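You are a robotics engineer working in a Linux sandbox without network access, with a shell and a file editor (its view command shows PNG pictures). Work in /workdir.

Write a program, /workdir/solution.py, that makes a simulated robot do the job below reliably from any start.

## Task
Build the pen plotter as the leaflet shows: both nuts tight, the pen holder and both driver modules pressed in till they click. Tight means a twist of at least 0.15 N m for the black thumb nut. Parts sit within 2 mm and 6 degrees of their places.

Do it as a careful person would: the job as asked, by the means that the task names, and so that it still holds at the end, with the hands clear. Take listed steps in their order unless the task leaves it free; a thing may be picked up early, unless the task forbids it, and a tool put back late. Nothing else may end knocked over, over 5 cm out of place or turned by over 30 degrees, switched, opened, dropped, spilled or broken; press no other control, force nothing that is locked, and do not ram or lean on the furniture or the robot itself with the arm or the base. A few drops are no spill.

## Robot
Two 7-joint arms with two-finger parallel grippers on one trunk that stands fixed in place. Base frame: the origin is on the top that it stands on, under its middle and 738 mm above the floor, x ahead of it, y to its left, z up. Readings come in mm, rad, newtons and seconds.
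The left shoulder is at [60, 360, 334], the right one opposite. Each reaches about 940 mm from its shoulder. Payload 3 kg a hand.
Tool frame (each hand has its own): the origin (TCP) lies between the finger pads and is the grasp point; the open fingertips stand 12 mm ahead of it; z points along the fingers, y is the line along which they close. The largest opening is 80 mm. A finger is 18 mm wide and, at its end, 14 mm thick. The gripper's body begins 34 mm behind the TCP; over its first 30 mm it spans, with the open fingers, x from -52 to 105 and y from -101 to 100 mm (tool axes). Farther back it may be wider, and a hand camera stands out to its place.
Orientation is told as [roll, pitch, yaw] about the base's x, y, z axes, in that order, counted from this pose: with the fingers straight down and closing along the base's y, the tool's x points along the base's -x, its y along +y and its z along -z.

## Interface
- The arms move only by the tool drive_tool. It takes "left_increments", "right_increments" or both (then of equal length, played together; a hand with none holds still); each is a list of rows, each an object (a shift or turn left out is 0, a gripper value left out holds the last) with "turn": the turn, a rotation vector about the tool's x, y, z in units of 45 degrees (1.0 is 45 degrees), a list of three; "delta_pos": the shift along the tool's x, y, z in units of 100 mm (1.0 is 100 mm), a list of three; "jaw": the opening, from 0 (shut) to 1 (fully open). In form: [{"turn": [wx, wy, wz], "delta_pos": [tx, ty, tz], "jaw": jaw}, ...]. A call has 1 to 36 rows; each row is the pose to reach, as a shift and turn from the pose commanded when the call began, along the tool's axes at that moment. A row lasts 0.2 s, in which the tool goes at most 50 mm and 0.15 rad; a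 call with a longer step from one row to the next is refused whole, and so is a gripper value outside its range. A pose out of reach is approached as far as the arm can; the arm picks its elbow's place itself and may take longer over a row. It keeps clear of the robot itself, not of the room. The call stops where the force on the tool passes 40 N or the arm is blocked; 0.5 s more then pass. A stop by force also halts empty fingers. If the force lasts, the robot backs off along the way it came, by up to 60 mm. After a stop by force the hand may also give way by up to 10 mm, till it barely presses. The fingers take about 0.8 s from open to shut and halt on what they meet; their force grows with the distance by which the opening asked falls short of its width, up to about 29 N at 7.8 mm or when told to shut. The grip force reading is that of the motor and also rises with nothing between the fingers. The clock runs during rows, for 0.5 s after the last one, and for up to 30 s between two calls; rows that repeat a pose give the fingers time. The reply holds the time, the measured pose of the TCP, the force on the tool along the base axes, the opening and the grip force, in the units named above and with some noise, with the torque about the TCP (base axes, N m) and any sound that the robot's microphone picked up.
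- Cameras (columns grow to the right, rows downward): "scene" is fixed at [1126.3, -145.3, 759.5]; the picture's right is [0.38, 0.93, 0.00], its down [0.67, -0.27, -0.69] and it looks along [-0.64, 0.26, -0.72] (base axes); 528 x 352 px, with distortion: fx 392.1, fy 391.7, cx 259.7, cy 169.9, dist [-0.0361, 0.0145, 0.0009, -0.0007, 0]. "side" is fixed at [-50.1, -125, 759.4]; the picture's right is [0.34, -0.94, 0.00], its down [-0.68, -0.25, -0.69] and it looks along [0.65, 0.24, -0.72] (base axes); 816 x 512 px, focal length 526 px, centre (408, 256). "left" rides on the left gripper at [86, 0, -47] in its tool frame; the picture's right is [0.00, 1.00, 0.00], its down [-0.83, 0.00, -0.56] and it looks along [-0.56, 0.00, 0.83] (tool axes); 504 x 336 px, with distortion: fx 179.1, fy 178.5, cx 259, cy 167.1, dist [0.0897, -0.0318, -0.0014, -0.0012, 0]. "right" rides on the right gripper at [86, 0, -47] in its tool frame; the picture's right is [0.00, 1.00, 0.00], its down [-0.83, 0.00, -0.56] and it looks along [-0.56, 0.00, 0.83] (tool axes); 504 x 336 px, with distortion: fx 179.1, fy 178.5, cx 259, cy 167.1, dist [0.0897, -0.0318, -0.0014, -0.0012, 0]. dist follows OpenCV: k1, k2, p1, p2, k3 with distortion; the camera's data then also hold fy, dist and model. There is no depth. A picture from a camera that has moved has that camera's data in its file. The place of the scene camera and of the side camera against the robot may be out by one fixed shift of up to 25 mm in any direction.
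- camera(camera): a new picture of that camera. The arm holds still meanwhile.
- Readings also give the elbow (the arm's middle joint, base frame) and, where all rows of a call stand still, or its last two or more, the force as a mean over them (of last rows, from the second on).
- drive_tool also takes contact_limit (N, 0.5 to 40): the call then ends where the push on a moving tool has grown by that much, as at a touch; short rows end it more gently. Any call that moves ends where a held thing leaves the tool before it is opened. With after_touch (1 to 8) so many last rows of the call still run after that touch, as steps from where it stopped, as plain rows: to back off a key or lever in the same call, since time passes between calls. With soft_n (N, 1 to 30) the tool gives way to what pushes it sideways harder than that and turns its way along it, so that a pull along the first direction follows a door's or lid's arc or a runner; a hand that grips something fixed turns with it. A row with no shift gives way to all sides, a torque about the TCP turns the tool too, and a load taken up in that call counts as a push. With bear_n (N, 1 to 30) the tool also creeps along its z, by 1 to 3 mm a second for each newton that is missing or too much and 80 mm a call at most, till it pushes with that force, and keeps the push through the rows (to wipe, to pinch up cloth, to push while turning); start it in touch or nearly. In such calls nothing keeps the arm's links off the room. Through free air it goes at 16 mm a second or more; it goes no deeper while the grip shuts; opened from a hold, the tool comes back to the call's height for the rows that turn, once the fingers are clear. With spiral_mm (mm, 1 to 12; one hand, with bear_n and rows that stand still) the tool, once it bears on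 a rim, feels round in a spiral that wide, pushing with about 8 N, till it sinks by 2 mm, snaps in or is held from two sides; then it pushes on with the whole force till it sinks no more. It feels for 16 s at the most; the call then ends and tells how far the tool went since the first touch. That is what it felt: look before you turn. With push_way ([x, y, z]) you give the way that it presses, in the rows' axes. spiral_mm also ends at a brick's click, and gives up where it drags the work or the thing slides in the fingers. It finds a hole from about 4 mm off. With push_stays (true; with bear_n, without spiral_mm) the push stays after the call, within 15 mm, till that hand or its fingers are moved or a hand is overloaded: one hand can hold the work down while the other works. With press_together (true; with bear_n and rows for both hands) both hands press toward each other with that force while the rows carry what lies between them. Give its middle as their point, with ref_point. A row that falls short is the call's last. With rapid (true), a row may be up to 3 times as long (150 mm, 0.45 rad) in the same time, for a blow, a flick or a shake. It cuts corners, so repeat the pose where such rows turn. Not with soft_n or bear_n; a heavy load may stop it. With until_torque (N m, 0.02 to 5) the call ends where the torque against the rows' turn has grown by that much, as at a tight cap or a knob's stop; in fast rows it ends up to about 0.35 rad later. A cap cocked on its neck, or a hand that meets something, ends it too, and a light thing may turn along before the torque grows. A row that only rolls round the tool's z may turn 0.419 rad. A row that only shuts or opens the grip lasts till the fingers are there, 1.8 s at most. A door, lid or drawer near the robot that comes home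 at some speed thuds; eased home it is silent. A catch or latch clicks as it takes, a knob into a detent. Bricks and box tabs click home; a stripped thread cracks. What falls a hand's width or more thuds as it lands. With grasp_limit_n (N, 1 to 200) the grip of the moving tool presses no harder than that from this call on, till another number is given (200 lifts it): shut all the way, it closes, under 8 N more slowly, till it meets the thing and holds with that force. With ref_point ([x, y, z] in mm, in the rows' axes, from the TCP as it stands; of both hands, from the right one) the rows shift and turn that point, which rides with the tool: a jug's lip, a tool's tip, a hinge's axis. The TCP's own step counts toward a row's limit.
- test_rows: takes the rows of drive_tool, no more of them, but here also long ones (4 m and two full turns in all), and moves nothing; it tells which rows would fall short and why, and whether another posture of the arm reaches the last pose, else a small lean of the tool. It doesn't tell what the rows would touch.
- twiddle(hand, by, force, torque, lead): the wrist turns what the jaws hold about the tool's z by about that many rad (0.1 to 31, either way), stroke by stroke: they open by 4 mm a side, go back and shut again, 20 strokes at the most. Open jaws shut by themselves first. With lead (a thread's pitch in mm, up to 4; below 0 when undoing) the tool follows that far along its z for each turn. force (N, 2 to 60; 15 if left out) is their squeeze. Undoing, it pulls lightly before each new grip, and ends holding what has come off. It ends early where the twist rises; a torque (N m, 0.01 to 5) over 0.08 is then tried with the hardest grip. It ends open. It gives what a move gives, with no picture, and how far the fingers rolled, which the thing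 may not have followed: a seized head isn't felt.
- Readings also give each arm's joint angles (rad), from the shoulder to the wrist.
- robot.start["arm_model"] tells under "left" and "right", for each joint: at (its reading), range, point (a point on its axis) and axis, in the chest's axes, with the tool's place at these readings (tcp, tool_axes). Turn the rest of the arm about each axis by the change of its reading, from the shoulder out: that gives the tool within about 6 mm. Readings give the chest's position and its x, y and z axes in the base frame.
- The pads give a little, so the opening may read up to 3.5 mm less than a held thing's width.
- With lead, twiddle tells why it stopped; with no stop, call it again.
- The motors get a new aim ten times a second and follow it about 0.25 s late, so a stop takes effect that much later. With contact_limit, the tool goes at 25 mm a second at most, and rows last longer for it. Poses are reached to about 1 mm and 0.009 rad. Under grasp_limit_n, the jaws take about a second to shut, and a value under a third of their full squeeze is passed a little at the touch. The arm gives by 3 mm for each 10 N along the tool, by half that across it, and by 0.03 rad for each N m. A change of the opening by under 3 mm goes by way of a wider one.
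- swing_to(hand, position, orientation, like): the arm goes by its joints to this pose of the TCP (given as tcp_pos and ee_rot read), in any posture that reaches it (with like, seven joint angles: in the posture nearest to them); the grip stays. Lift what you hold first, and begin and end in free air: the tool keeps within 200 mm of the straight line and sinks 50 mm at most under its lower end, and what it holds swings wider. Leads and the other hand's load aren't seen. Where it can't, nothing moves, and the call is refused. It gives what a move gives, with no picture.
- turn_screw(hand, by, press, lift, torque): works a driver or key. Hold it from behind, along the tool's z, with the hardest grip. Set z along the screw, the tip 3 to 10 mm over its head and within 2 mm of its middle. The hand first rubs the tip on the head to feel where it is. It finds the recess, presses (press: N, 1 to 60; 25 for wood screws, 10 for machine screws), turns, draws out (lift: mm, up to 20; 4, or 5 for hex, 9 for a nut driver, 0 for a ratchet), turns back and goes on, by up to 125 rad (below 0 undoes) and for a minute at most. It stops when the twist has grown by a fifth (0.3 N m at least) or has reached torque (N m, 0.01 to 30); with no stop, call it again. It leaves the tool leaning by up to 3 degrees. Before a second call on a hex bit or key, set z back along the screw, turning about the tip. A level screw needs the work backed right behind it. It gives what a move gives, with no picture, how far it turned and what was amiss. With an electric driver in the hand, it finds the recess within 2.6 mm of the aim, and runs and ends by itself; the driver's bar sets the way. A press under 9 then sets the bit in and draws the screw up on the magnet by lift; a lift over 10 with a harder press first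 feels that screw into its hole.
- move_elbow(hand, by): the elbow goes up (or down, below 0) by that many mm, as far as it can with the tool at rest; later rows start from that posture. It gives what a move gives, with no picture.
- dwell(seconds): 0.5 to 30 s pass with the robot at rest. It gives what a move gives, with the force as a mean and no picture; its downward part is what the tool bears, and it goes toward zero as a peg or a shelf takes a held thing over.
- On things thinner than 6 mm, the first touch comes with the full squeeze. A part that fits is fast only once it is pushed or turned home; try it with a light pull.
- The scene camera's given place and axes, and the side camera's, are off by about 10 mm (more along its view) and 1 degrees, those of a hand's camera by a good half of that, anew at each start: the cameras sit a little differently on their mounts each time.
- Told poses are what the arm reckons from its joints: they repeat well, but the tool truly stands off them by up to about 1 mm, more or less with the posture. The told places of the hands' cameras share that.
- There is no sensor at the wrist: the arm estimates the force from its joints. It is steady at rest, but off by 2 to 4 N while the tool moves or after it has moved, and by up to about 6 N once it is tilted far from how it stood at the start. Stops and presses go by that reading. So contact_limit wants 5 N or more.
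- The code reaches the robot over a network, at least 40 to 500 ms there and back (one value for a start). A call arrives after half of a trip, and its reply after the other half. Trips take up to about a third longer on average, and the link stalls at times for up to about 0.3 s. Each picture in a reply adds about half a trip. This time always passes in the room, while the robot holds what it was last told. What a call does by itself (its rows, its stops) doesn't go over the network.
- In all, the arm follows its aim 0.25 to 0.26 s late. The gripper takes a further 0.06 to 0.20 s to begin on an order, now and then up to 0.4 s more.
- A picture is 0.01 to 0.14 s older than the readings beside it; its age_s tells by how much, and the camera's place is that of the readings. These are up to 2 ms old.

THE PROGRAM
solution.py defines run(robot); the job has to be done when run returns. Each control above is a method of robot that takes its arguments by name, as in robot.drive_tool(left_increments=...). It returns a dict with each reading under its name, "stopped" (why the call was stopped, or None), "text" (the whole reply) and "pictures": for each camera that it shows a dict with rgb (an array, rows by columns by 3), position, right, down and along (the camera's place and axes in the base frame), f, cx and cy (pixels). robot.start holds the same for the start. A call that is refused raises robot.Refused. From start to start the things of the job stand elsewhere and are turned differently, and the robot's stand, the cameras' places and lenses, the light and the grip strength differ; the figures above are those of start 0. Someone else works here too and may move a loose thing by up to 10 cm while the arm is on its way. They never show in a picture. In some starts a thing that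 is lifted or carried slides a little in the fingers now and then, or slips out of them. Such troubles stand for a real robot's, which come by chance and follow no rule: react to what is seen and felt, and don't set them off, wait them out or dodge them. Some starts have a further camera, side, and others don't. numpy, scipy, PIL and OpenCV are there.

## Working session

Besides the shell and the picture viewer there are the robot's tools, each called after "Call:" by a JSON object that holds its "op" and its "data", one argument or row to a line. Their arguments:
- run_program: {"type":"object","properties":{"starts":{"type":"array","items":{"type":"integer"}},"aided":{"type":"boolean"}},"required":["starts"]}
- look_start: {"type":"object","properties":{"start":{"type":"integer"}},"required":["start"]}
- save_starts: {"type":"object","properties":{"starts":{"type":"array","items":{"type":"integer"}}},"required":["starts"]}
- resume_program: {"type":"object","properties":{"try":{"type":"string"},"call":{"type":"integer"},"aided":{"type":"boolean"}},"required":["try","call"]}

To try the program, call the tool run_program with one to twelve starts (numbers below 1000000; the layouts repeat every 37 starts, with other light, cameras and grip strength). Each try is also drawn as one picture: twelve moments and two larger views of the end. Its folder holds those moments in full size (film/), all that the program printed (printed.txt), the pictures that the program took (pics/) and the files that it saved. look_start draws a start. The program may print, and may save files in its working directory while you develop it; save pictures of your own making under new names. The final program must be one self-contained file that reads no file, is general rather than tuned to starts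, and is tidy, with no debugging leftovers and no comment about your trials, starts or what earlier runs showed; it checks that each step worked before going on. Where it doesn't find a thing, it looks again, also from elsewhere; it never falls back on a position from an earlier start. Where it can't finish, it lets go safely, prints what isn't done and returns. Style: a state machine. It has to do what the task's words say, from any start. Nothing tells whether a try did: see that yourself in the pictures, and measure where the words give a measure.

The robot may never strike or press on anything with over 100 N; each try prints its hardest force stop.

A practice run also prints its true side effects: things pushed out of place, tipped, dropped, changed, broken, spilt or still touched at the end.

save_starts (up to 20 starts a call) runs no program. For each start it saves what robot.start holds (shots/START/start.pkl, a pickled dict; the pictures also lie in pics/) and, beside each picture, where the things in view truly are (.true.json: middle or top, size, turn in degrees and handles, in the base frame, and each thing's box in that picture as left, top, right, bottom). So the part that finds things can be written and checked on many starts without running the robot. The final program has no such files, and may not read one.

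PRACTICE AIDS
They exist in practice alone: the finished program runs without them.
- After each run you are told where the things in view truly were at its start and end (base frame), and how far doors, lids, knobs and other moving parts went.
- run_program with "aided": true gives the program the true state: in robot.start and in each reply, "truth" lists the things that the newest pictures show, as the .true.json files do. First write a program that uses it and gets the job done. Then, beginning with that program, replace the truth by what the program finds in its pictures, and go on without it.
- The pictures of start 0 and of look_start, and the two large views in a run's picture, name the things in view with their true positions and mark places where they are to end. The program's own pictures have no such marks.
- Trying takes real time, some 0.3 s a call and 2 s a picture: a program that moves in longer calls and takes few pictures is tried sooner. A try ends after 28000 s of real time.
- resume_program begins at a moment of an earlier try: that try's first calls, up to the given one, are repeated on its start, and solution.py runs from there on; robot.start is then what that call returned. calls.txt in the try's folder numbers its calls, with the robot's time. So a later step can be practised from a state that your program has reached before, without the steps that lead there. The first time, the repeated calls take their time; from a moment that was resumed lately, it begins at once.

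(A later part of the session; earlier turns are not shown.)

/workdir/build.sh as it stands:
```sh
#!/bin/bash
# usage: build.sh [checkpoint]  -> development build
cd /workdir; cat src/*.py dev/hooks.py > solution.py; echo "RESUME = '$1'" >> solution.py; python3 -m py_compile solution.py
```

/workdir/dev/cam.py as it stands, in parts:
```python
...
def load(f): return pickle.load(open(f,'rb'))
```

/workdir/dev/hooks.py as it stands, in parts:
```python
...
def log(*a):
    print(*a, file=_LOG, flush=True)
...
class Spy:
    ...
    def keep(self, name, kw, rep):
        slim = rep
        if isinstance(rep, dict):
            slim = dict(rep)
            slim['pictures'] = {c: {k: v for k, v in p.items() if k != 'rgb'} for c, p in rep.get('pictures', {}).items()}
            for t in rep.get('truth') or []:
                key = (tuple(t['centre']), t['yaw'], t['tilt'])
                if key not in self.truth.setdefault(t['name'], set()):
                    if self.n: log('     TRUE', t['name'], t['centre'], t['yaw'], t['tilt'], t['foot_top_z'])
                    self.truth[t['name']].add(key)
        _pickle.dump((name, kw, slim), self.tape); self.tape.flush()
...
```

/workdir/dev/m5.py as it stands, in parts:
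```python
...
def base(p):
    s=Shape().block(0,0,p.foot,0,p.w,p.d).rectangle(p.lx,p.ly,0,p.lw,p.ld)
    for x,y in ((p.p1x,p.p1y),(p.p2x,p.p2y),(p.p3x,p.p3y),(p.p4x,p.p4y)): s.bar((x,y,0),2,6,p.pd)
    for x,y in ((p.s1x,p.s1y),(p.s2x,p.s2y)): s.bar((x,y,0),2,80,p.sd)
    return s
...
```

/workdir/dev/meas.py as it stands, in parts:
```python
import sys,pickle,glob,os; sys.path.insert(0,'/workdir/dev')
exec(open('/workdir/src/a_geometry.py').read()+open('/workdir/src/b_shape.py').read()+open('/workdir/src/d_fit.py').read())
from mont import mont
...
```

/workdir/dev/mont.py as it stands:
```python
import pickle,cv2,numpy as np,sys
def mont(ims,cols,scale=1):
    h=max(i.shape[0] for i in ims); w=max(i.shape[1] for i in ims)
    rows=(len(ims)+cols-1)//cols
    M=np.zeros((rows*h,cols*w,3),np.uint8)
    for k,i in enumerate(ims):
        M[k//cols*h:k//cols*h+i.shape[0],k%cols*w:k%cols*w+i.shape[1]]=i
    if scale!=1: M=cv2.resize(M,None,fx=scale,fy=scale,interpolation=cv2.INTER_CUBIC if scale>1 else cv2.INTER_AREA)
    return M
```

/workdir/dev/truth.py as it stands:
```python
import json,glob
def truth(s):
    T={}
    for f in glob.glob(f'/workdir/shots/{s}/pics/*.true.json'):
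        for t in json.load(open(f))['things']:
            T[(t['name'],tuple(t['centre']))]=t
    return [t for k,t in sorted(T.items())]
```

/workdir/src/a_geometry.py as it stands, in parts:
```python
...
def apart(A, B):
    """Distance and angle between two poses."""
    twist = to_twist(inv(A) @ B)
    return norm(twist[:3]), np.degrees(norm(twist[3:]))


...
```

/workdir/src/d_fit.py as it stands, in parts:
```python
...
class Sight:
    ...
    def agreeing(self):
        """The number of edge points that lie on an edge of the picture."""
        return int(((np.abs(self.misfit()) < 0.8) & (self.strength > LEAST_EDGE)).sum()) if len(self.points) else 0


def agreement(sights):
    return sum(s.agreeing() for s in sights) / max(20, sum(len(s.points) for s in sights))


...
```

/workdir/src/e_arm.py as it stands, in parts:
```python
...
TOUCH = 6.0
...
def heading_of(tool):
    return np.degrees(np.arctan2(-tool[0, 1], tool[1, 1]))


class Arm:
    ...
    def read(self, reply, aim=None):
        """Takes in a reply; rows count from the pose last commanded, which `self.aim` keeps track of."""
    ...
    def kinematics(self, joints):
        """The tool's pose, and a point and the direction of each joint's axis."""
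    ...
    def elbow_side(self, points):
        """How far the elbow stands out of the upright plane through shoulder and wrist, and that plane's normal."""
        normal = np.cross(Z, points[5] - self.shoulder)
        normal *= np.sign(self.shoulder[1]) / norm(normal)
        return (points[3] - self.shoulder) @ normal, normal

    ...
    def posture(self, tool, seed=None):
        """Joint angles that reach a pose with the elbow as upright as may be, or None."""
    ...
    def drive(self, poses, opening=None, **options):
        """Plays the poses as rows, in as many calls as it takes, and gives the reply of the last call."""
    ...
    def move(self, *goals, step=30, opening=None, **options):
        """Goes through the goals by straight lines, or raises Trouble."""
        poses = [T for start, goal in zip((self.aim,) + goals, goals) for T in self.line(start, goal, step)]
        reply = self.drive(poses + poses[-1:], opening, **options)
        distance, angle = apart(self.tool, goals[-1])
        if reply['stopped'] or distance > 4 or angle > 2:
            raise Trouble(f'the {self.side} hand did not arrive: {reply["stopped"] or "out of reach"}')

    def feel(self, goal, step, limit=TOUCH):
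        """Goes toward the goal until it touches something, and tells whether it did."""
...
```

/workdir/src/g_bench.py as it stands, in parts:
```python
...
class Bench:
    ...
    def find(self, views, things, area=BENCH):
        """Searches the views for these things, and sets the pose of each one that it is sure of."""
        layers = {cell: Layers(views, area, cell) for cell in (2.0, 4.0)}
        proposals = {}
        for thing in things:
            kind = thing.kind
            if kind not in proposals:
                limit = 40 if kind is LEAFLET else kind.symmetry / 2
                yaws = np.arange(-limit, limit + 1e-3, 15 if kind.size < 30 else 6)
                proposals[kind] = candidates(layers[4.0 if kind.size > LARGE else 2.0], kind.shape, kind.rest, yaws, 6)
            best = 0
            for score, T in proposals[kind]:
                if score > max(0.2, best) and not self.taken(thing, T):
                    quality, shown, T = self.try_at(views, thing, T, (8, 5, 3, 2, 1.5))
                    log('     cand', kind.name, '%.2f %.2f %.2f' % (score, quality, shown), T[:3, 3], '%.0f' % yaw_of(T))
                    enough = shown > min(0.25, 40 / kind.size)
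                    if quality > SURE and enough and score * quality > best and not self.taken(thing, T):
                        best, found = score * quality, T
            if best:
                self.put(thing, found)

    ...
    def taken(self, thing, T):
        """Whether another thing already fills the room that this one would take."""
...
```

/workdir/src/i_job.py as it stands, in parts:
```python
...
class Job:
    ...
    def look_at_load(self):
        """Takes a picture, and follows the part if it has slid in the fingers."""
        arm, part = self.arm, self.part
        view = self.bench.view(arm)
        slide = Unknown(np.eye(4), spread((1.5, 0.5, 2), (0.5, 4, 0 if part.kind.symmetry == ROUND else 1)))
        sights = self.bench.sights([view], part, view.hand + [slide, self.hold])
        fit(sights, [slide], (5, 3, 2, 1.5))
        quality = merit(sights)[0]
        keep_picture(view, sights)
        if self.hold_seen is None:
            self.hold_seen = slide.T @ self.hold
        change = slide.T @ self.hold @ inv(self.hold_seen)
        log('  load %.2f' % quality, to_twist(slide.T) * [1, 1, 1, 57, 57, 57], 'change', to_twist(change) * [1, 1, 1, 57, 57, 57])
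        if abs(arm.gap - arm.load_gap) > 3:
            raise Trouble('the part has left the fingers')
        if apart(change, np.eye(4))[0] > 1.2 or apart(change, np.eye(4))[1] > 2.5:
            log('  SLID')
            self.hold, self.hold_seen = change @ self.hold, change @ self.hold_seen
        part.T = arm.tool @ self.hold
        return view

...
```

View /workdir/v/see.png

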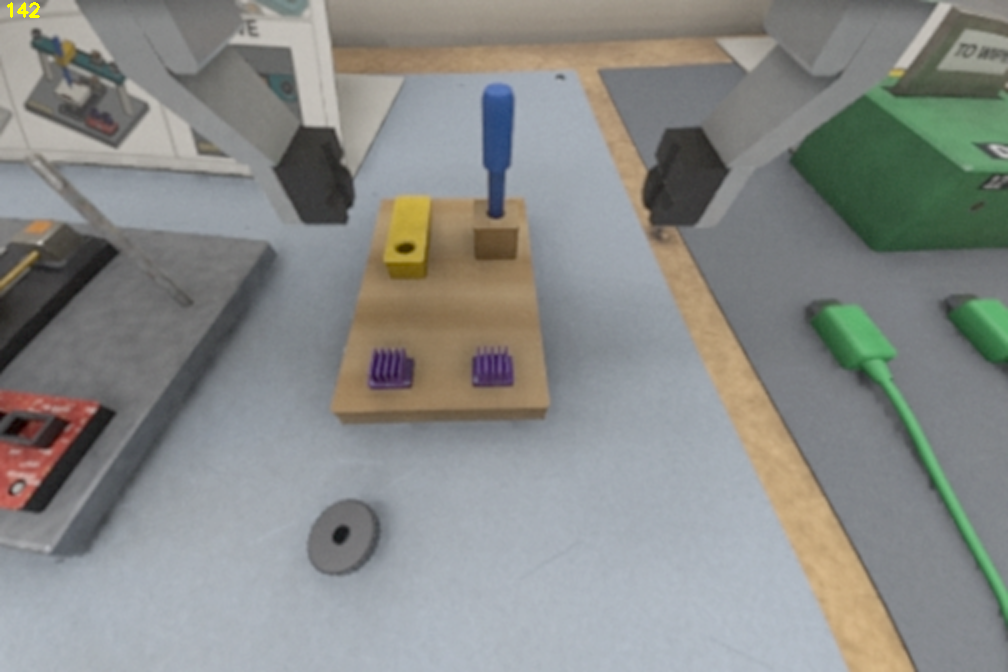

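```bash
cd /workdir; python3 - <<'E'
def sub(p,a,b,n=1):
    s=open(p).read(); assert s.count(a)>=1,(p,a); open(p,'w').write(s.replace(a,b))
sub('src/d_fit.py',"""    return sum(s.agreeing() for s in sights) / max(20, sum(len(s.points) for s in sights))
""","""    \"\"\"The share of edge points that agree; it tends to a half where there are few of them.\"\"\"
    return (sum(s.agreeing() for s in sights) + 2) / (sum(len(s.points) for s in sights) + 4)
""")
sub('src/g_bench.py',"""kind.shape, kind.rest, yaws, 6)
            best = 0
            for score, T in proposals[kind]:
                if score > max(0.2, best) and not self.taken(thing, T):
""","""kind.shape, kind.rest, yaws, 30)
            best = 0
            for score, T in [(score, T) for score, T in proposals[kind] if not self.taken(thing, T)][:8]:
                if score > max(0.15, best):
""")
sub('src/e_arm.py',"""        reply = self.drive(poses + poses[-1:], opening, **options)
        distance, angle = apart(self.tool, goals[-1])
        if reply['stopped'] or distance > 4 or angle > 2:
""","""        reply = self.drive(poses + poses[-1:], opening, **options)
        if not reply['stopped'] and 2 < apart(self.tool, goals[-1])[0] < 12:
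            reply = self.drive(poses[-1:] * 2)
        distance, angle = apart(self.tool, goals[-1])
        if reply['stopped'] or distance > 4 or angle > 2:
""")
sub('src/i_job.py',"""            log('  SLID')
            self.hold, self.hold_seen = change @ self.hold, change @ self.hold_seen
""","""            log('  SLID')
""")
E
ls runs/012_start1/ck | tr '\n' ' '; sed -n '138,142p' runs/012_start1/calls.txt | cut -c1-150; ./build.sh /workdir/runs/012_start1/ck/140_choose.pkl
```

```text
000_survey.pkl 017_choose.pkl 017_search.pkl 032_recover.pkl 033_choose.pkl 033_search.pkl 048_approach.pkl 048_choose.pkl 053_grasp.pkl 057_carry.pkl 058_align.pkl 062_insert.pkl 063_release.pkl 066_approach.pkl 066_choose.pkl 071_grasp.pkl 075_carry.pkl 076_align.pkl 080_insert.pkl 082_release.pkl 084_recover.pkl 086_approach.pkl 086_choose.pkl 091_grasp.pkl 095_carry.pkl 096_align.pkl 100_insert.pkl 101_release.pkl 104_approach.pkl 104_choose.pkl 109_grasp.pkl 113_carry.pkl 114_align.pkl 118_insert.pkl 119_release.pkl 122_approach.pkl 122_choose.pkl 127_grasp.pkl 131_carry.pkl 132_align.pkl 136_insert.pkl 137_release.pkl 140_approach.pkl 140_choose.pkl 142_search.pkl 146_approach.pkl 146_choose.pkl 149_search.pkl 153_approach.pkl 153_choose.pkl 156_search.pkl 160_approach.pkl 160_choose.pkl 163_search.pkl 167_approach.pkl 167_choose.pkl 170_search.pkl 174_approach.pkl 174_choose.pkl 177_search.pkl 181_approach.pkl 181_choose.pkl 184_search.pkl 188_approach.pkl 188_choose.pkl 191_search.pkl 195_approach.pkl 195_choose.pkl 198_search.pkl 202_choose.pkl 202_finish.pkl 202_give_up.pkl 138 272.6 s drive_tool
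139 274.1 s drive_tool
140 274.3 s camera
141 280.0 s drive_tool
142 280.2 s camera
```

Call:
{"op": "resume_program", "data": {
  "try": "012_start1",
  "call": 140,
  "aided": true
}}

```text
start 1: the program ran to its end; ended at 698 s after 135 calls; force stops 0; side effects: none; picture: runs/013_start1/film.png
truly, at the start (base frame, mm): plotter base middle [522.0, 168.0, 51.0], turned -10.0 degrees; bed sled middle [344.0, 190.0, 16.0], turned 12.0 degrees; paper bed middle [342.0, 53.0, 7.0], turned 6.0 degrees; plotter gantry middle [537.0, -44.0, 12.0], turned -10.0 degrees; sled motor middle [384.0, -35.0, 11.0], turned 17.0 degrees; spacer tube middle [238.0, 156.0, 34.0], turned -7.0 degrees; sled motor middle [191.0, 95.0, 11.0], turned 4.0 degrees; spacer tube middle [269.0, 209.0, 34.0], turned -35.0 degrees; controller board middle [714.0, -26.0, 10.0], turned 33.0 degrees; plotter pen middle [782.0, 221.0, 56.0], turned -2.0 degrees; black thumb nut middle [714.0, 65.0, 10.0], turned 19.0 degrees; black thumb nut middle [778.0, -72.0, 10.0], turned -1.0 degrees; driver module middle [727.0, 131.0, 22.0], turned -2.0 degrees; driver module middle [775.0, 129.0, 22.0], turned -2.0 degrees; pen holder middle [730.0, 225.0, 20.0], turned -2.0 degrees; pen plotter leaflet middle [480.0, 438.0, 135.0], turned -9.0 degrees
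truly, at the end (base frame, mm): plotter base middle [522.0, 168.0, 51.0], turned -10.0 degrees; bed sled middle [522.0, 168.0, 32.0], turned -10.0 degrees; paper bed middle [513.0, 152.0, 45.0], turned -10.0 degrees; plotter gantry middle [528.0, 198.0, 92.0], turned -10.0 degrees; sled motor middle [540.0, 189.0, 35.0], turned -10.0 degrees; spacer tube middle [440.0, 213.0, 50.0], turned 8.0 degrees; sled motor middle [191.0, 95.0, 11.0], turned 4.0 degrees; spacer tube middle [614.0, 182.0, 50.0], turned -21.0 degrees; controller board middle [577.0, 105.0, 26.0], turned -10.0 degrees; plotter pen middle [782.0, 221.0, 56.0], turned -2.0 degrees; black thumb nut middle [441.0, 213.0, 99.0], turned -10.0 degrees; black thumb nut middle [778.0, -72.0, 10.0], turned -1.0 degrees; driver module middle [565.0, 114.0, 38.0], turned -11.0 degrees; driver module middle [593.0, 109.0, 38.0], turned -10.0 degrees; pen holder middle [730.0, 225.0, 20.0], turned -2.0 degrees; green data lead middle [1001.0, 24.0, 5.0]
approach: the left hand did not arrive: stopped in row 5 (left hand): the arm was blocked (forearm on something outside); the commanded pose is now the measured one
approach: the left hand did not arrive: out of reach
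approach: the left hand did not arrive: out of reach
oses[-1:], opening, **options)
  File "solution.py", line 740, in drive
    reply = self.robot.drive_tool(**self.increments(batch, opening), **options)
  File "solution.py", line 1655, in call
    self.keep(name, kw, rep)
    ~~~~~~~~~^^^^^^^^^^^^^^^
  File "solution.py", line 1633, in keep
    key = (tuple(t['centre']), t['yaw'], t['tilt'])
                               ~^^^^^^^
KeyError: 'yaw'
```

```bash
cd /workdir; cut -c1-420 runs/013_start1/log.txt | grep -v "camera left" | grep -v "^  check" | sed -n '1,75p'
```

```text
== choose controller
plan 4 left module right module x [ 0.   0.  24.2] heading 90 pitch 0 turns 0 0 [592.85 109.27  27.  ]
== approach right module
  #141 t=280 left=20 [776.1 129.  121.6] [ 0.2 -0.3 86.9] F [1.1 1.5 0.5] gap 79.9
  #142 t=281 left=2 [775.9 129.2 124.2] [-0.2  0.1 86.4] F [0.4 0.8 1.4] gap 79.9
  #144 t=283 left=5 [775.  130.1  52.3] [ 0.   0.1 86.4] F [-0.6  1.6  1.1] gap 79.9
  #146 t=285 left=2 [774.4 129.   51.6] [ 0.   0.  87.4] F [ 0.2  0.9 -0.3] gap 23.8
== grasp right module
  #147 t=286 left=5 contact_limit=6.0 [774.5 128.6  35.6] [ 0.   0.1 87.4] F [2.  0.3 1.5] gap 23.8
  #148 t=288 left=1 [774.6 128.6  35.8] [ 0.   0.1 87.4] F [1.6 0.7 1.4] gap 13.2
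     TRUE driver module [775.0, 129.0, 22.0] -3.0 0 [11.0, 32.0]
  load 0.87 [-0.04  0.25 -0.59 -0.04 -0.02  0.2 ] change [ 0.  0. -0.  0. -0.  0.]
  #150 t=290 left=5 [774.7 129.1  51.5] [ 0.   0.1 87.4] F [ 0.8  0.5 -0.5] gap 13.2
     TRUE driver module [775.0, 130.0, 37.0] -3.0 0 [27.0, 48.0]
== carry right module
  #151 t=294 left=16 [592.5 108.5  75. ] [ 0.1  0.1 79.4] F [0.6 0.4 0.8] gap 13.2
     TRUE driver module [593.0, 109.0, 61.0] -11.0 0 [50.0, 71.0]
== align right module
     TRUE driver module [593.0, 110.0, 61.0] -11.0 0 [50.0, 72.0]
  load 0.88 [ 0.32  0.22 -0.85 -0.01  1.12  0.08] change [ 0.37 -0.03 -0.27  0.03  1.14 -0.13]
  plotter 0.83 [-0.1  -0.61  0.4 ] slack [ 0.    0.01 -0.55]
  #153 t=296 left=4 [593.1 108.   62.9] [ 0.2  0.1 79.9] F [0.1 0.2 0.1] gap 13.2
     TRUE driver module [593.0, 109.0, 49.0] -10.0 1 [38.0, 59.0]
  load 0.88 [ 0.25  0.25 -0.61 -0.01  0.9   0.14] change [ 0.3   0.   -0.03  0.03  0.93 -0.07]
  plotter 0.87 [ 0.02 -0.08  0.  ] slack [ 0.    0.   -0.56]
  #155 t=297 left=2 [593.2 108.   61. ] [ 0.2  0.1 79.9] F [ 1.  -0.2  0.1] gap 13.2
     TRUE driver module [593.0, 109.0, 47.0] -10.0 1 [36.0, 57.0]
== insert right module
  #156 t=300 left=10 contact_limit=8 [593.  108.   55.2] [ 0.2  0.1 79.9] F [-0.1  1.6 -0.6] gap 13.2 stopped in row 10 (left hand): the force on the tool changed by as much as was asked; the commanded pose now lies on the row's line, as far along as the tool got
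     TRUE driver module [593.0, 109.0, 41.0] -10.0 1 [30.0, 52.0]
  left 3.4 [0.19 0.14]
== click right module
  #157 t=303 left=10 bear_n=25 push_way=[-0.0, -0.0, 1.0] [593.8 107.4  51. ] [-0.3  0.  80. ] F [-7.1  7.5 23.6] gap 13.2 heard: snap
     TRUE bed sled [523.0, 168.0, 32.0] -10.0 0 [18.0, 46.0]
     TRUE controller board [579.0, 105.0, 26.0] -10.0 0 [18.0, 34.0]
     TRUE driver module [594.0, 109.0, 37.0] -10.0 1 [27.0, 48.0]
  clicked -0.8
== release right module
  #158 t=305 left=1 [593.6 107.2  50.8] [-0.4  0.1 80. ] F [1.4 1.8 0.6] gap 24.4
     TRUE driver module [593.0, 108.0, 37.0] -10.0 0 [27.0, 48.0]
  #159 t=306 left=5 [593.  107.8  69.2] [-0.4  0.1 80. ] F [ 0.9 -1.3  0.3] gap 24.4
  #160 t=308 left=2 [593.4 107.2  81.1] [ 0.1 -0.3 80. ] F [1.9 1.2 0.5] gap 24.4
  plotter 0.80 [-0.2  -0.29 -0.05] slack [ 0.    0.   -0.48]
  seated 0.84 0.99 [ 0.39 -0.26 -0.19  0.    0.   -0.06]
== choose right module
plan 0 left module left module y [ 0.   0.  24.2] heading -0 pitch 0 turns 0 0 [564.95 112.85  27.  ]
== approach left module
  #162 t=312 left=16 [727.3 130.9 123.7] [ 0.   0.5 -3.4] F [1.1 0.  0.9] gap 79.9
  #164 t=314 left=5 [727.8 130.6  51.4] [ 0.   0.1 -2.4] F [1.3 0.5 0.9] gap 79.9
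  #166 t=316 left=2 [727.8 130.5  51.4] [ 0.   0.1 -2.9] F [0.6 1.  0.6] gap 23.4
== grasp left module
  #167 t=318 left=5 contact_limit=6.0 [727.4 131.4  34.8] [ 0.   0.2 -2.9] F [1.1 1.  0.7] gap 23.4
  #168 t=319 left=1 [727.4 131.4  35. ] [ 0.   0.1 -2.9] F [0.8 1.3 0.6] gap 13.2
     TRUE driver module [727.0, 131.0, 22.0] -3.0 0 [11.0, 32.0]
  load 0.92 [ 0.16  0.02  0.27 -0.01  0.24  0.03] change [ 0. -0.  0.  0. -0.  0.]
  #170 t=321 left=5 [727.6 131.1  51. ] [ 0.   0.1 -2.9] F [ 1.1  2.7 -0.7] gap 13.2
     TRUE driver module [727.0, 131.0, 38.0] -3.0 0 [27.0, 48.0]
== carry left module
  #171 t=325 left=15 [564.9 111.9  74.2] [ -0.1   0.3 -10.2] F [0.3 1.1 1.3] gap 13.2
     TRUE driver module [564.0, 112.0, 61.0] -10.0 0 [50.0, 71.0]
== align left module
  load 0.67 [ 0.33  0.05  0.18  0.    0.87 -0.02] change [ 0.16  0.04 -0.09  0.01  0.63 -0.05]
  plotter 0.86 [ 0.52  0.51 -0.4 ] slack [-0.   -0.   -0.54]
  #173 t=327 left=4 [565.7 113.   62.2] [ -0.1   0.4 -10.1] F [ 0.4  1.2 -0.2] gap 13.2
     TRUE driver module [565.0, 113.0, 49.0] -10.0 0 [38.0, 59.0]
  load 0.85 [ 0.21  0.09  0.18 -0.03  0.8   0.09] change [ 0.05  0.07 -0.09 -0.02  0.55  0.05]
  plotter 0.84 [-0.22  0.33 -0.07] slack [ 0.   -0.   -0.68]
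  #175 t=329 left=2 [565.  113.6  59.8] [  0.3   0.  -10.6] F [-2.1 -0.5  0. ] gap 13.2
     TRUE driver module [564.0, 114.0, 46.0] -11.0 0 [36.0, 57.0]
== insert left module
  #176 t=331 left=10 contact_limit=8 [566.  113.3  55.1] [  0.3   0.  -10.6] F [-0.4  0.4 -0.5] gap 13.2 stopped in row 9 (left hand): the force on the tool changed by as much as was asked; the commanded pose now lies on the row's line, as far along as the tool got
     TRUE driver module [565.0, 113.0, 42.0] -11.0 0 [31.0, 52.0]
     TRUE driver module [593.0, 109.0, 37.0] -10.0 0 [27.0, 48.0]
  left 4.1 [ 0.8 -0.2]
== click left module
```

```bash
cd /workdir; cut -c1-520 runs/013_start1/log.txt | grep -v "camera left" | grep -v "^  check" | sed -n '76,$p' | sed -e 's/stopped in row \([0-9]*\) (left hand): the force on the tool changed.*/TOUCH \1/' | grep -v "^  load\|^  plotter" | head -150
```

```text
  #177 t=334 left=10 bear_n=25 push_way=[-0.0, -0.0, 1.0] [566.3 113.3  50.8] [ -0.2  -0.2 -10.6] F [-6.5  4.2 24.9] gap 13.2 heard: snap
     TRUE driver module [566.0, 113.0, 37.0] -11.0 0 [27.0, 48.0]
  clicked -0.2
== release left module
  #178 t=336 left=1 [566.3 113.4  50.9] [ -0.3  -0.1 -10.6] F [1.1 1.1 0.5] gap 23.4
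  #179 t=338 left=5 [565.  113.2  69.2] [ -0.3  -0.1 -10.6] F [0.6 1.1 0.1] gap 23.4
  #180 t=339 left=2 [566.3 114.   81.1] [ -0.3  -0.1 -10.6] F [1.3 2.3 0. ] gap 23.4
  seated 0.92 0.99 [-0.04 -0.22  0.16  0.   -0.   -0.68]
== choose left module
plan 8 left spacer left spacer y [ 0.79  0.   59.47] heading -0 pitch 10 turns 150 355 [441.67 214.27  18.  ]
== approach left spacer
  #182 t=355 left=33 [328.3 187.9 366.9] [  -0.2    8.1 -170.1] F [ 0.2  1.9 -1.8] gap 79.9
     TRUE pen plotter leaflet [480.0, 438.0, 135.0] -9.0 0 [2.0, 267.0]
  #183 t=357 left=14 [292.7 200.9 367.8] [  0.    9.3 165.7] F [0.4 0.6 0.1] gap 79.9 the left forearm leant on something, up to 38 N hardest press of base, trunk or arm so far: 36 N stops so far: 1 stopped in row 5 (left hand): the arm was blocked (forearm on something outside); the commanded pose is now the measured one
TROUBLE the left hand did not arrive: stopped in row 5 (left hand): the arm was blocked (forearm on something outside); the commanded pose is now the measured one
== recover left spacer
  #184 t=358 left=1 [292.7 200.9 367.8] [  0.    9.3 165.7] F [0.7 0.4 0.2] gap 79.9 hardest press of base, trunk or arm so far: 36 N stops so far: 1
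  #185 t=359 left=2 [292.7 200.9 367.8] [  0.    9.3 165.7] F [0.9 0.4 0.3] gap 79.9 hardest press of base, trunk or arm so far: 36 N stops so far: 1
== choose left spacer
plan 8 left spacer left spacer y [-0.79  0.   59.47] heading -0 pitch -10 turns 300 10 [441.67 214.27  18.  ]
== approach left spacer
  #186 t=373 left=31 [238.1 155.9 232. ] [  0.1  -9.9 -60.1] F [0.8 1.5 0.9] gap 79.9 left hand out of reach, approached as far as the arm can: row 27 (row 27: joint 2, 4 at its end (1 is at the shoulder); short by 16.0 mm and 0.0 rad) hardest press of base, trunk or arm so far: 36 N stops so far: 1
TROUBLE the left hand did not arrive: out of reach
== recover left spacer
  #187 t=374 left=1 [237.9 155.9 231.7] [  0.   -9.9 -60.1] F [0.9 1.2 0.3] gap 79.9 hardest press of base, trunk or arm so far: 36 N stops so far: 1
  #188 t=375 left=2 [237.9 155.9 231.7] [  0.   -9.9 -60.1] F [0.8 1.3 0.4] gap 79.9 hardest press of base, trunk or arm so far: 36 N stops so far: 1
== choose left spacer
plan 20 left spacer left spacer y [-0.79  0.   59.47] heading -0 pitch -10 turns 300 10 [441.67 214.27  18.  ]
== approach left spacer
  #189 t=388 left=14 [269.4 209.  246.8] [  0.   -9.8 -60.2] F [ 1.1  2.1 -0.3] gap 79.9 left hand out of reach, approached as far as the arm can: row 10 (row 10: joint 2, 4 at its end (1 is at the shoulder); short by 31.0 mm and 0.0 rad) hardest press of base, trunk or arm so far: 36 N stops so far: 1
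TROUBLE the left hand did not arrive: out of reach
== recover left spacer
  #190 t=389 left=1 [269.4 209.  246.7] [  0.   -9.9 -60.1] F [ 1.4  1.9 -0.1] gap 79.9 hardest press of base, trunk or arm so far: 36 N stops so far: 1
  #191 t=390 left=2 [269.4 209.  246.7] [  0.   -9.9 -60.1] F [0.9 1.8 0.3] gap 79.9 hardest press of base, trunk or arm so far: 36 N stops so far: 1
== choose left spacer
plan 21 left spacer left spacer y [ 1.74  0.   60.35] heading -0 pitch 18 turns 330 355 [441.67 214.27  18.  ]
== approach left spacer
  #192 t=404 left=18 [239.1 154.8 126.6] [  0.   18.2 -29.8] F [ 0.7  1.7 -1. ] gap 79.9 hardest press of base, trunk or arm so far: 36 N stops so far: 1
  #194 t=406 left=3 [239.9 154.3  88.3] [  0.   18.2 -29.9] F [-0.1  2.9 -0.7] gap 79.9 hardest press of base, trunk or arm so far: 36 N stops so far: 1
  #196 t=408 left=2 [240.7 155.4  87.9] [  0.   18.1 -29.9] F [-0.4  1.7  0.6] gap 30.4 hardest press of base, trunk or arm so far: 36 N stops so far: 1
== grasp left spacer
  #197 t=410 left=7 contact_limit=6.0 [240.2 155.3  61.9] [  0.   18.2 -29.9] F [1.  0.8 0.2] gap 30.4 hardest press of base, trunk or arm so far: 36 N stops so far: 1
  #198 t=411 left=1 [240.3 155.4  61.9] [  0.   18.2 -29.9] F [1.  0.4 0. ] gap 19.1 hardest press of base, trunk or arm so far: 36 N stops so far: 1
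  #200 t=413 left=4 [240.  155.2  74.3] [  0.   18.2 -29.9] F [ 1.3  0.4 -0.1] gap 19.1 hardest press of base, trunk or arm so far: 36 N stops so far: 1
     TRUE spacer tube [238.0, 156.0, 46.0] -7.0 0 [14.0, 78.0]
== carry left spacer
  #201 t=417 left=16 [443.  214.1 176. ] [ -0.3  18.1 -15.1] F [ 1.8  2.2 -1.4] gap 19.1 hardest press of base, trunk or arm so far: 36 N stops so far: 1
     TRUE spacer tube [441.0, 214.0, 148.0] 8.0 0 [116.0, 180.0]
== align left spacer
  #203 t=419 left=4 [443.3 212.1 163.9] [ -0.3  18.2 -14.6] F [0.4 1.3 0.4] gap 19.1 hardest press of base, trunk or arm so far: 36 N stops so far: 1
     TRUE spacer tube [441.0, 212.0, 136.0] 8.0 0 [104.0, 168.0]
  #205 t=421 left=2 [443.  211.6 162.1] [ -0.3  18.2 -14.6] F [ 0.5  1.6 -1.1] gap 19.1 hardest press of base, trunk or arm so far: 36 N stops so far: 1
     TRUE spacer tube [441.0, 212.0, 134.0] 8.0 0 [102.0, 166.0]
== insert left spacer
  #206 t=423 left=10 contact_limit=8 [443.  211.8 151. ] [  0.2  17.9 -14.4] F [0.4 1.3 0.5] gap 19.1 hardest press of base, trunk or arm so far: 36 N stops so far: 1
     TRUE spacer tube [441.0, 212.0, 123.0] 8.0 0 [91.0, 155.0]
  left 73.1 [ 0.11 -0.08]
  #207 t=429 left=26 contact_limit=10 [442.6 211.9  77.8] [  0.2  18.  -14.5] F [-1.2  1.2  5.7] gap 19.1 hardest press of base, trunk or arm so far: 36 N stops so far: 1
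     TRUE spacer tube [441.0, 212.0, 50.0] 8.0 0 [18.0, 82.0]
  on -0.1 [-0.29  0.02]
== release left spacer
  #208 t=431 left=1 [442.5 212.   77.7] [  0.2  17.9 -14.4] F [ 0.2  1.4 -0.8] gap 30.4 hardest press of base, trunk or arm so far: 36 N stops so far: 1
  #209 t=432 left=5 [442.6 211.8 105.7] [  0.2  17.9 -14.4] F [ 0.6  1.4 -0.1] gap 30.4 hardest press of base, trunk or arm so far: 36 N stops so far: 1
  seated 0.95 0.97 [-0.33  0.15 -1.63 -0.    0.   -0.  ]
== choose left spacer
plan 31 left spacer right spacer y [ 1.74  0.   60.35] heading -0 pitch 18 turns 330 355 [615.25 182.74  18.  ]
== approach right spacer
  #211 t=441 left=8 [270.8 207.8 126.2] [  0.   18.2 -29.9] F [ 1.4  1.4 -0.5] gap 79.9 hardest press of base, trunk or arm so far: 36 N stops so far: 1
  #213 t=443 left=3 [270.7 207.5  87.5] [ -0.1  18.2 -29.9] F [ 0.5  1.  -0.8] gap 79.9 hardest press of base, trunk or arm so far: 36 N stops so far: 1
  #215 t=445 left=2 [271.5 208.6  87.5] [  0.   18.2 -29.9] F [ 0.3  0.8 -1. ] gap 30.0 hardest press of base, trunk or arm so far: 36 N stops so far: 1
== grasp right spacer
  #216 t=447 left=7 contact_limit=6.0 [271.5 208.3  62.6] [  0.   18.2 -29.9] F [ 1.   1.8 -0.3] gap 30.0 hardest press of base, trunk or arm so far: 36 N stops so far: 1
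  #217 t=448 left=1 [271.5 208.5  62.4] [ -0.2  17.7 -29.9] F [ 1.1  1.  -0.4] gap 19.5 hardest press of base, trunk or arm so far: 36 N stops so far: 1
  #219 t=450 left=4 [271.1 208.4  74.1] [ -0.2  17.7 -29.9] F [ 1.6  2.4 -1.7] gap 19.5 hardest press of base, trunk or arm so far: 36 N stops so far: 1
     TRUE spacer tube [269.0, 209.0, 46.0] -35.0 0 [14.0, 78.0]
== carry right spacer
  #220 t=455 left=21 [617.3 180.8 176.8] [ -0.1  17.6 -15.1] F [ 1.1  1.1 -0.2] gap 19.5 hardest press of base, trunk or arm so far: 36 N stops so far: 1
     TRUE spacer tube [615.0, 181.0, 149.0] -21.0 0 [116.0, 181.0]
== align right spacer
  SLID
  #222 t=457 left=4 [616.5 180.1 164.5] [ -0.1  17.6 -15.1] F [ 1.2  2.  -0.6] gap 19.5 hardest press of base, trunk or arm so far: 36 N stops so far: 1
     TRUE spacer tube [614.0, 180.0, 136.0] -21.0 0 [104.0, 168.0]
  SLID
  #224 t=458 left=2 [617.  180.3 162.7] [ -0.1  17.6 -15.6] F [-0.2  0.6 -1.3] gap 19.5 hardest press of base, trunk or arm so far: 36 N stops so far: 1
     TRUE spacer tube [614.0, 181.0, 134.0] -21.0 0 [102.0, 167.0]
== insert right spacer
  #225 t=461 left=10 contact_limit=8 [616.9 180.8 151.9] [  0.   17.6 -15.6] F [ 1.3  1.6 -1. ] gap 19.5 hardest press of base, trunk or arm so far: 36 N stops so far: 1
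     TRUE spacer tube [614.0, 181.0, 124.0] -21.0 0 [91.0, 156.0]
     TRUE driver module [593.0, 108.0, 38.0] -10.0 0 [27.0, 48.0]
  left 73.5 [ 0.  -0.1]
  #226 t=467 left=26 contact_limit=10 [616.9 181.2  78.2] [ -0.1  17.6 -15.6] F [-0.2  2.7  4.6] gap 19.5 hardest press of base, trunk or arm so far: 36 N stops so far: 1
     TRUE spacer tube [614.0, 181.0, 50.0] -21.0 0 [18.0, 82.0]
  on -0.2 [0.  0.3]
== release right spacer
  #227 t=469 left=1 [616.9 181.2  78.2] [ -0.1  17.6 -15.6] F [1.2 1.6 0.3] gap 30.4 hardest press of base, trunk or arm so far: 36 N stops so far: 1
     TRUE spacer tube [614.0, 182.0, 50.0] -21.0 0 [18.0, 82.0]
  #228 t=470 left=5 [616.9 180.8 106.7] [ -0.1  17.6 -15.6] F [ 1.3  1.1 -0.7] gap 30.4 hardest press of base, trunk or arm so far: 36 N stops so far: 1
  seated 0.87 0.97 [-0.07 -0.48 -1.27  0.   -0.    0.  ]
== choose right spacer
plan 0 left gantry gantry y [ 2.   0.  13.5] heading -0 pitch 0 turns 0 0 [528.47 197.41  82.  ]
== approach gantry
  #230 t=474 left=10 [538.9 -45.7 122.7] [ 0.2  0.3 -9.7] F [ 1.4  1.4 -0.8] gap 79.9 hardest press of base, trunk or arm so far: 36 N stops so far: 1
  #232 t=476 left=6 [539.4 -44.2  41.3] [-0.1  0.  -9.8] F [1.6 1.9 0.2] gap 79.9 hardest press of base, trunk or arm so far: 36 N stops so far: 1
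  #234 t=478 left=2 [539.3 -44.2  41.3] [-0.1  0.  -9.8] F [ 1.1  1.9 -0.9] gap 45.9 hardest press of base, trunk or arm so far: 36 N stops so far: 1
== grasp gantry
  #235 t=480 left=7 contact_limit=6.0 [539.2 -44.3  15. ] [ 0.   0.  -9.8] F [-0.2  1.1  0.2] gap 45.9 hardest press of base, trunk or arm so far: 36 N stops so far: 1
  #236 t=482 left=1 [539.1 -44.2  15.1] [ 0.  -0.1 -9.8] F [-0.9  1.2  1.6] gap 35.6 hardest press of base, trunk or arm so far: 36 N stops so far: 1
  #238 t=484 left=4 [539.3 -44.2  27.1] [-0.1  0.  -9.8] F [ 0.8  1.8 -1. ] gap 35.6 hardest press of base, trunk or arm so far: 36 N stops so far: 1
     TRUE plotter gantry [537.0, -44.0, 24.0] -10.0 0 [14.0, 34.0]
== carry gantry
  #239 t=488 left=17 [530.  196.7 129.2] [  0.   -0.1 -10.3] F [ 0.5  2.  -0.9] gap 35.6 hardest press of base, trunk or arm so far: 36 N stops so far: 1
     TRUE plotter gantry [528.0, 197.0, 126.0] -10.0 0 [116.0, 136.0]
== align gantry
  #241 t=490 left=4 [529.5 196.7 117.4] [  0.    0.  -10.3] F [ 0.7  1.7 -0.3] gap 35.6 hardest press of base, trunk or arm so far: 36 N stops so far: 1
     TRUE plotter gantry [528.0, 197.0, 115.0] -10.0 0 [104.0, 125.0]
  #243 t=492 left=2 [529.7 196.5 115.2] [  0.    0.  -10.3] F [ 1.   0.2 -1.6] gap 35.6 hardest press of base, trunk or arm so far: 36 N stops so far: 1
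     TRUE plotter gantry [528.0, 197.0, 112.0] -10.0 0 [102.0, 122.0]
== insert gantry
  #244 t=494 left=10 contact_limit=8 [530.  197.5 104.8] [  0.   -0.1 -10.2] F [ 0.7  3.6 -0.7] gap 35.6 hardest press of base, trunk or arm so far: 36 N stops so far: 1
     TRUE plotter gantry [528.0, 198.0, 102.0] -10.0 0 [92.0, 112.0]
  left 9.7 [0.06 0.24]
  #245 t=496 left=4 contact_limit=10 [530.2 197.   95.2] [  0.   -0.1 -10.3] F [1.6 0.9 1.9] gap 35.6 hardest press of base, trunk or arm so far: 36 N stops so far: 1
     TRUE plotter gantry [528.0, 197.0, 92.0] -10.0 0 [82.0, 102.0]
     TRUE spacer tube [441.0, 213.0, 50.0] 8.0 0 [18.0, 82.0]
  on 0.1 [ 0.26 -0.26]
== release gantry
  #246 t=497 left=1 [530.  197.5  93. ] [ -0.1  -0.1 -10.3] F [0.1 1.1 0. ] gap 45.5 hardest press of base, trunk or arm so far: 36 N stops so far: 1
  #247 t=498 left=4 [529.7 197.4 123. ] [ -0.1  -0.1 -10.3] F [0.7 1.1 0.2] gap 45.5 hardest press of base, trunk or arm so far: 36 N stops so far: 1
  seated 0.88 0.99 [ 0.49 -0.17 -0.06 -0.   -0.   -0.08]
== choose gantry
plan 0 left nut left nut y [ 0.  0. 15.] heading -0 pitch 0 turns 345 355 [441.8  213.15  92.  ]
== approach left nut
  #249 t=503 left=10 [715.7  65.6 124.1] [  0.1   0.  -14.6] F [ 0.4  1.3 -0.7] gap 79.5 hardest press of base, trunk or arm so far: 36 N stops so far: 1
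  #251 t=506 left=6 [715.8  65.8  36.7] [  0.1   0.  -14.6] F [ 1.1  0.9 -0.7] gap 79.5 hardest press of base, trunk or arm so far: 36 N stops so far: 1
  #253 t=508 left=2 [715.7  66.1  36.6] [  0.1  -0.1 -15. ] F [ 0.9  1.1 -0.4] gap 34.3 hardest press of base, trunk or arm so far: 36 N stops so far: 1
== grasp left nut
  #254 t=509 left=5 contact_limit=6.0 [714.8  65.9  17.3] [  0.1   0.  -15. ] F [-0.7  0.6 -1.6] gap 34.3 hardest press of base, trunk or arm so far: 36 N stops so far: 1
  #255 t=511 left=1 [714.8  65.8  17.3] [  0.1  -0.1 -15. ] F [-0.4  0.9 -1.2] gap 23.1 hardest press of base, trunk or arm so far: 36 N stops so far: 1
     TRUE black thumb nut [714.0, 66.0, 10.0] 19.0 0 [2.0, 17.0]
  #257 t=512 left=4 [714.1  65.9  29.5] [  0.1  -0.1 -15. ] F [0.6 2.4 0.3] gap 23.1 hardest press of base, trunk or arm so far: 36 N stops so far: 1
     TRUE black thumb nut [714.0, 65.0, 22.0] 19.0 0 [14.0, 29.0]
== carry left nut
  #258 t=517 left=20 [442.  213.5 131.9] [  0.1   0.  -15. ] F [ 0.9  1.  -0.3] gap 23.1 hardest press of base, trunk or arm so far: 36 N stops so far: 1
     TRUE black thumb nut [442.0, 213.0, 124.0] 19.0 0 [117.0, 132.0]
== align left nut
  #260 t=519 left=4 [441.9 212.2 119.4] [  0.1   0.  -15. ] F [1.4 1.2 0.5] gap 23.1 hardest press of base, trunk or arm so far: 36 N stops so far: 1
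     TRUE black thumb nut [442.0, 212.0, 112.0] 19.0 0 [104.0, 119.0]
  #262 t=521 left=2 [441.9 212.2 117.5] [  0.1  -0.1 -15. ] F [ 0.6  1.6 -0.8] gap 23.1 hardest press of base, trunk or arm so far: 36 N stops so far: 1
     TRUE black thumb nut [442.0, 212.0, 110.0] 19.0 0 [102.0, 117.0]
== insert left nut
```

```bash
cd /workdir; cat > dev/lg.sh <<'E'
#!/bin/bash
# lg.sh RUN [from-call] [to-call] : compact log
f=$(ls -d /workdir/runs/$1* | head -1)/log.txt
awk -v a=${2:-0} -v b=${3:-99999} '{ if ($1 ~ /^#[0-9]+/) n=substr($1,2)+0; if (n>=a && n<=b) print }' $f | grep -v "camera left\|camera right" | sed -e 's/ hardest press of base[^N]*N//; s/ stops so far: [0-9]*//; s/stopped in row \([0-9]*\) ([a-z]* hand): the force on the tool changed.*/TOUCH \1/; s/  */ /g; s/\[ /[/g; s/ \]/]/g; s/contact_limit/cl/; s/push_way=\[[^]]*\]//'
E
chmod +x dev/lg.sh; dev/lg.sh 013 263 | cut -c1-700 | head -40
```

```text
 #263 t=523 left=10 cl=8 [441.6 212.5 113.3] [0. 0. -15.] F [-0.4 1.1 0.4] gap 23.1 TOUCH 7
 TRUE black thumb nut [441.0, 212.0, 105.0] 18.0 0 [98.0, 113.0]
 left 6.0 [-0.37 0.15]
 #264 t=525 left=7 bear_n=10  [441.6 212.4 113.3] [0. 0. -15.] F [-5. 3.9 9.9] gap 23.1
 pushed 6.0 [-0.37 0.05]
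== screw left nut
 #266 t=588 twiddle hand=left by=25 lead=1.0 torque=0.25 [441.7 212.2 110.7] [-0.4 0.2 164.5] F [1.8 1. -1.5] gap 36.3 fingers rolled: 18.85 strokes: 7
 TRUE black thumb nut [441.0, 213.0, 102.0] 17.0 0 [95.0, 110.0]
 TRUE driver module [566.0, 113.0, 38.0] -11.0 0 [27.0, 48.0]
 TRUE driver module [593.0, 109.0, 38.0] -10.0 0 [27.0, 48.0]
 twiddle 3.4 [-0.27 -0.15]
 #268 t=649 twiddle hand=left by=25 lead=1.0 torque=0.25 [440.7 213.1 107.7] [-0.2 0.4 153.5] F [0.9 1.2 0.2] gap 36.3 fingers rolled: 15.882 strokes: 6
 TRUE black thumb nut [441.0, 213.0, 100.0] -173.0 0 [92.0, 107.0]
 TRUE driver module [566.0, 113.0, 38.0] -10.0 0 [27.0, 48.0]
 twiddle 0.4 [-1.27 0.75]
 #270 t=687 twiddle hand=left by=25 lead=1.0 torque=0.25 [440.3 212.9 107.2] [0. 0.3 -114.1] F [1.5 2.1 0.3] gap 37.0 fingers rolled: 4.573 strokes: 4 stopped: the twist at the wrist rose to the torque asked for
 TRUE paper bed [513.0, 152.0, 45.0] -10.0 0 [40.0, 49.0]
 TRUE plotter gantry [528.0, 198.0, 92.0] -10.0 0 [82.0, 102.0]
 TRUE sled motor [540.0, 189.0, 35.0] -10.0 0 [26.0, 44.0]
 TRUE spacer tube [440.0, 213.0, 50.0] 8.0 0 [18.0, 82.0]
 TRUE controller board [577.0, 105.0, 26.0] -10.0 0 [18.0, 34.0]
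 TRUE black thumb nut [441.0, 213.0, 99.0] -10.0 0 [92.0, 107.0]
 TRUE driver module [565.0, 114.0, 38.0] -11.0 0 [27.0, 48.0]
 twiddle -0.1 [-1.67 0.55]
== release left nut
 #272 t=688 left=1 [440.3 212.9 107.2] [0. 0.3 -114.1] F [2.1 1.9 0.1] gap 34.0
 #273 t=690 left=5 [439.9 213. 137.3] [0. 0.3 -114.1] F [0.4 1.3 -0.6] gap 34.0
 plotter 0.84 [-0.57 0.34 -0.25] slack [0.01 -0. -0.54]
 seated 0.82 1.00 [-0.24 0.05 -0.47 0. -0. 0.]
== choose left nut
plan 10 left nut stopover y [2.39 0. 17.35] heading -0 pitch 18 turns 150 70 [740. -40. 2.]
== approach stopover
 #275 t=698 left=20 [776.9 -71.3 126.] [0. 17.9 149.9] F [0.2 1.7 0.] gap 79.5
Traceback (most recent call last):
 File "solution.py", line 1674, in run
 job.run()
 ~~~~~~~^^
 File "solution.py", line 1327, in run
 self.state = self.state()
 ~~~~~~~~~~^^
```

```bash
cd /workdir; sed -i "s/key = (tuple(t\['centre'\]), t\['yaw'\], t\['tilt'\])/key = (tuple(t['centre']), t.get('yaw'), t.get('tilt'))/; s/log('     TRUE', t\['name'\], t\['centre'\], t\['yaw'\], t\['tilt'\], t\['foot_top_z'\])/log('     TRUE', t['name'], t['centre'], t.get('yaw'), t.get('tilt'), t.get('foot_top_z'))/" dev/hooks.py
cat > dev/tape.py <<'E'
from off import *
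from types import SimpleNamespace as NS
def tape(run):
    f=open(glob.glob('/workdir/runs/'+run+'*')[0]+'/tape.pkl','rb'); out=[]
    while True:
        try: out.append(pickle.load(f))
        except EOFError: return out
E
cat > dev/j1.py <<'E'
from tape import *
T=tape('013'); robot=NS(start=pickle.load(open('../shots/1/start.pkl','rb'))); A=Arm(robot,'left')
print(A.limits.T)
for n,(name,kw,rep) in enumerate(T):
    if name=='drive_tool' and len(kw.get('left_increments',[]))>7 and 'contact_limit' not in kw and 'bear_n' not in kw:
        A.read(rep); p=A.posture(A.tool); pts=A.kinematics(A.joints)[1]
        print(n+140,A.tool[:3,3].round(),'%.0f'%heading_of(A.tool),A.joints,'elbow',np.round(rep['left_elbow']),'side %.0f'%A.elbow_side(pts)[0], 'pred', None if p is None else '%.0f'%A.elbow_side(A.kinematics(p)[1])[0])
E
cd dev; python3 j1.py
```

```text
[[-2.86 -1.73 -2.86  0.1  -2.86 -0.58 -3.65]
 [ 2.86  1.73  2.86  3.04  2.86  3.12  2.08]]
141 [776. 129. 122.] 87 [ 0.07  0.93  0.37  1.24 -0.35  1.03  1.99] elbow [357. 311. 461.] side 39 pred -0
151 [592. 108.  75.] 79 [ 0.19  0.54  0.24  2.06 -0.23  0.56  1.98] elbow [284. 296. 564.] side 32 pred 0
162 [727. 131. 124.] -3 [ 0.1   0.75  0.28  1.53 -0.24  0.9   0.41] elbow [330. 309. 511.] side 34 pred 0
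171 [565. 112.  74.] -10 [ 0.1   0.5   0.34  2.15 -0.31  0.54  0.49] elbow [277. 311. 573.] side 43 pred 0
182 [328. 188. 367.] -170 [ 0.5  -0.84  0.11  2.73 -0.02  1.15 -2.38] elbow [-103.  439.  605.] side -38 pred 0
183 [293. 201. 368.] 166 [ 0.58 -1.03  0.04  2.83 -0.02  1.19 -2.78] elbow [-133.  483.  567.] side -21 pred 0
186 [238. 156. 232.] -60 [-0.16 -1.72  1.13  3.03  1.31  1.69 -1.09] elbow [-241.  235.  321.] side -326 pred None
189 [269. 209. 247.] -60 [-0.41 -1.72  1.03  3.03  1.22  1.74 -1.34] elbow [-204.  167.  329.] side -327 pred None
192 [239. 155. 127.] -30 [-0.48 -1.4   1.52  2.79  1.28  1.68 -0.64] elbow [-178.  143.  392.] side -315 pred -1
201 [443. 214. 176.] -15 [-1.26 -0.87  1.56  2.39  0.85  1.35 -0.57] elbow [ 65. 105. 538.] side -224 pred 0
211 [271. 208. 126.] -30 [-0.57 -0.91  1.43  2.86  1.    1.22 -0.65] elbow [-99. 160. 538.] side -252 pred -0
220 [617. 181. 177.] -15 [-1.88 -0.93  1.93  1.74  0.8   1.45 -0.46] elbow [216. 126. 500.] side -160 pred 0
230 [539. -46. 123.] -10 [-1.46 -0.99  2.    1.84  1.05  1.08 -0.07] elbow [104.  70. 478.] side -172 pred 0
239 [530. 197. 129.] -10 [-1.47 -0.8   1.83  2.32  1.06  0.91 -0.55] elbow [116. 112. 539.] side -196 pred 0
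249 [716.  66. 124.] -15 [-2.   -1.13  2.09  1.41  1.01  1.19 -0.3 ] elbow [252. 115. 433.] side -127 pred -0
258 [442. 214. 132.] -15 [-1.14 -0.7   1.64  2.61  1.08  0.82 -0.64] elbow [ 47. 136. 571.] side -199 pred 0
```

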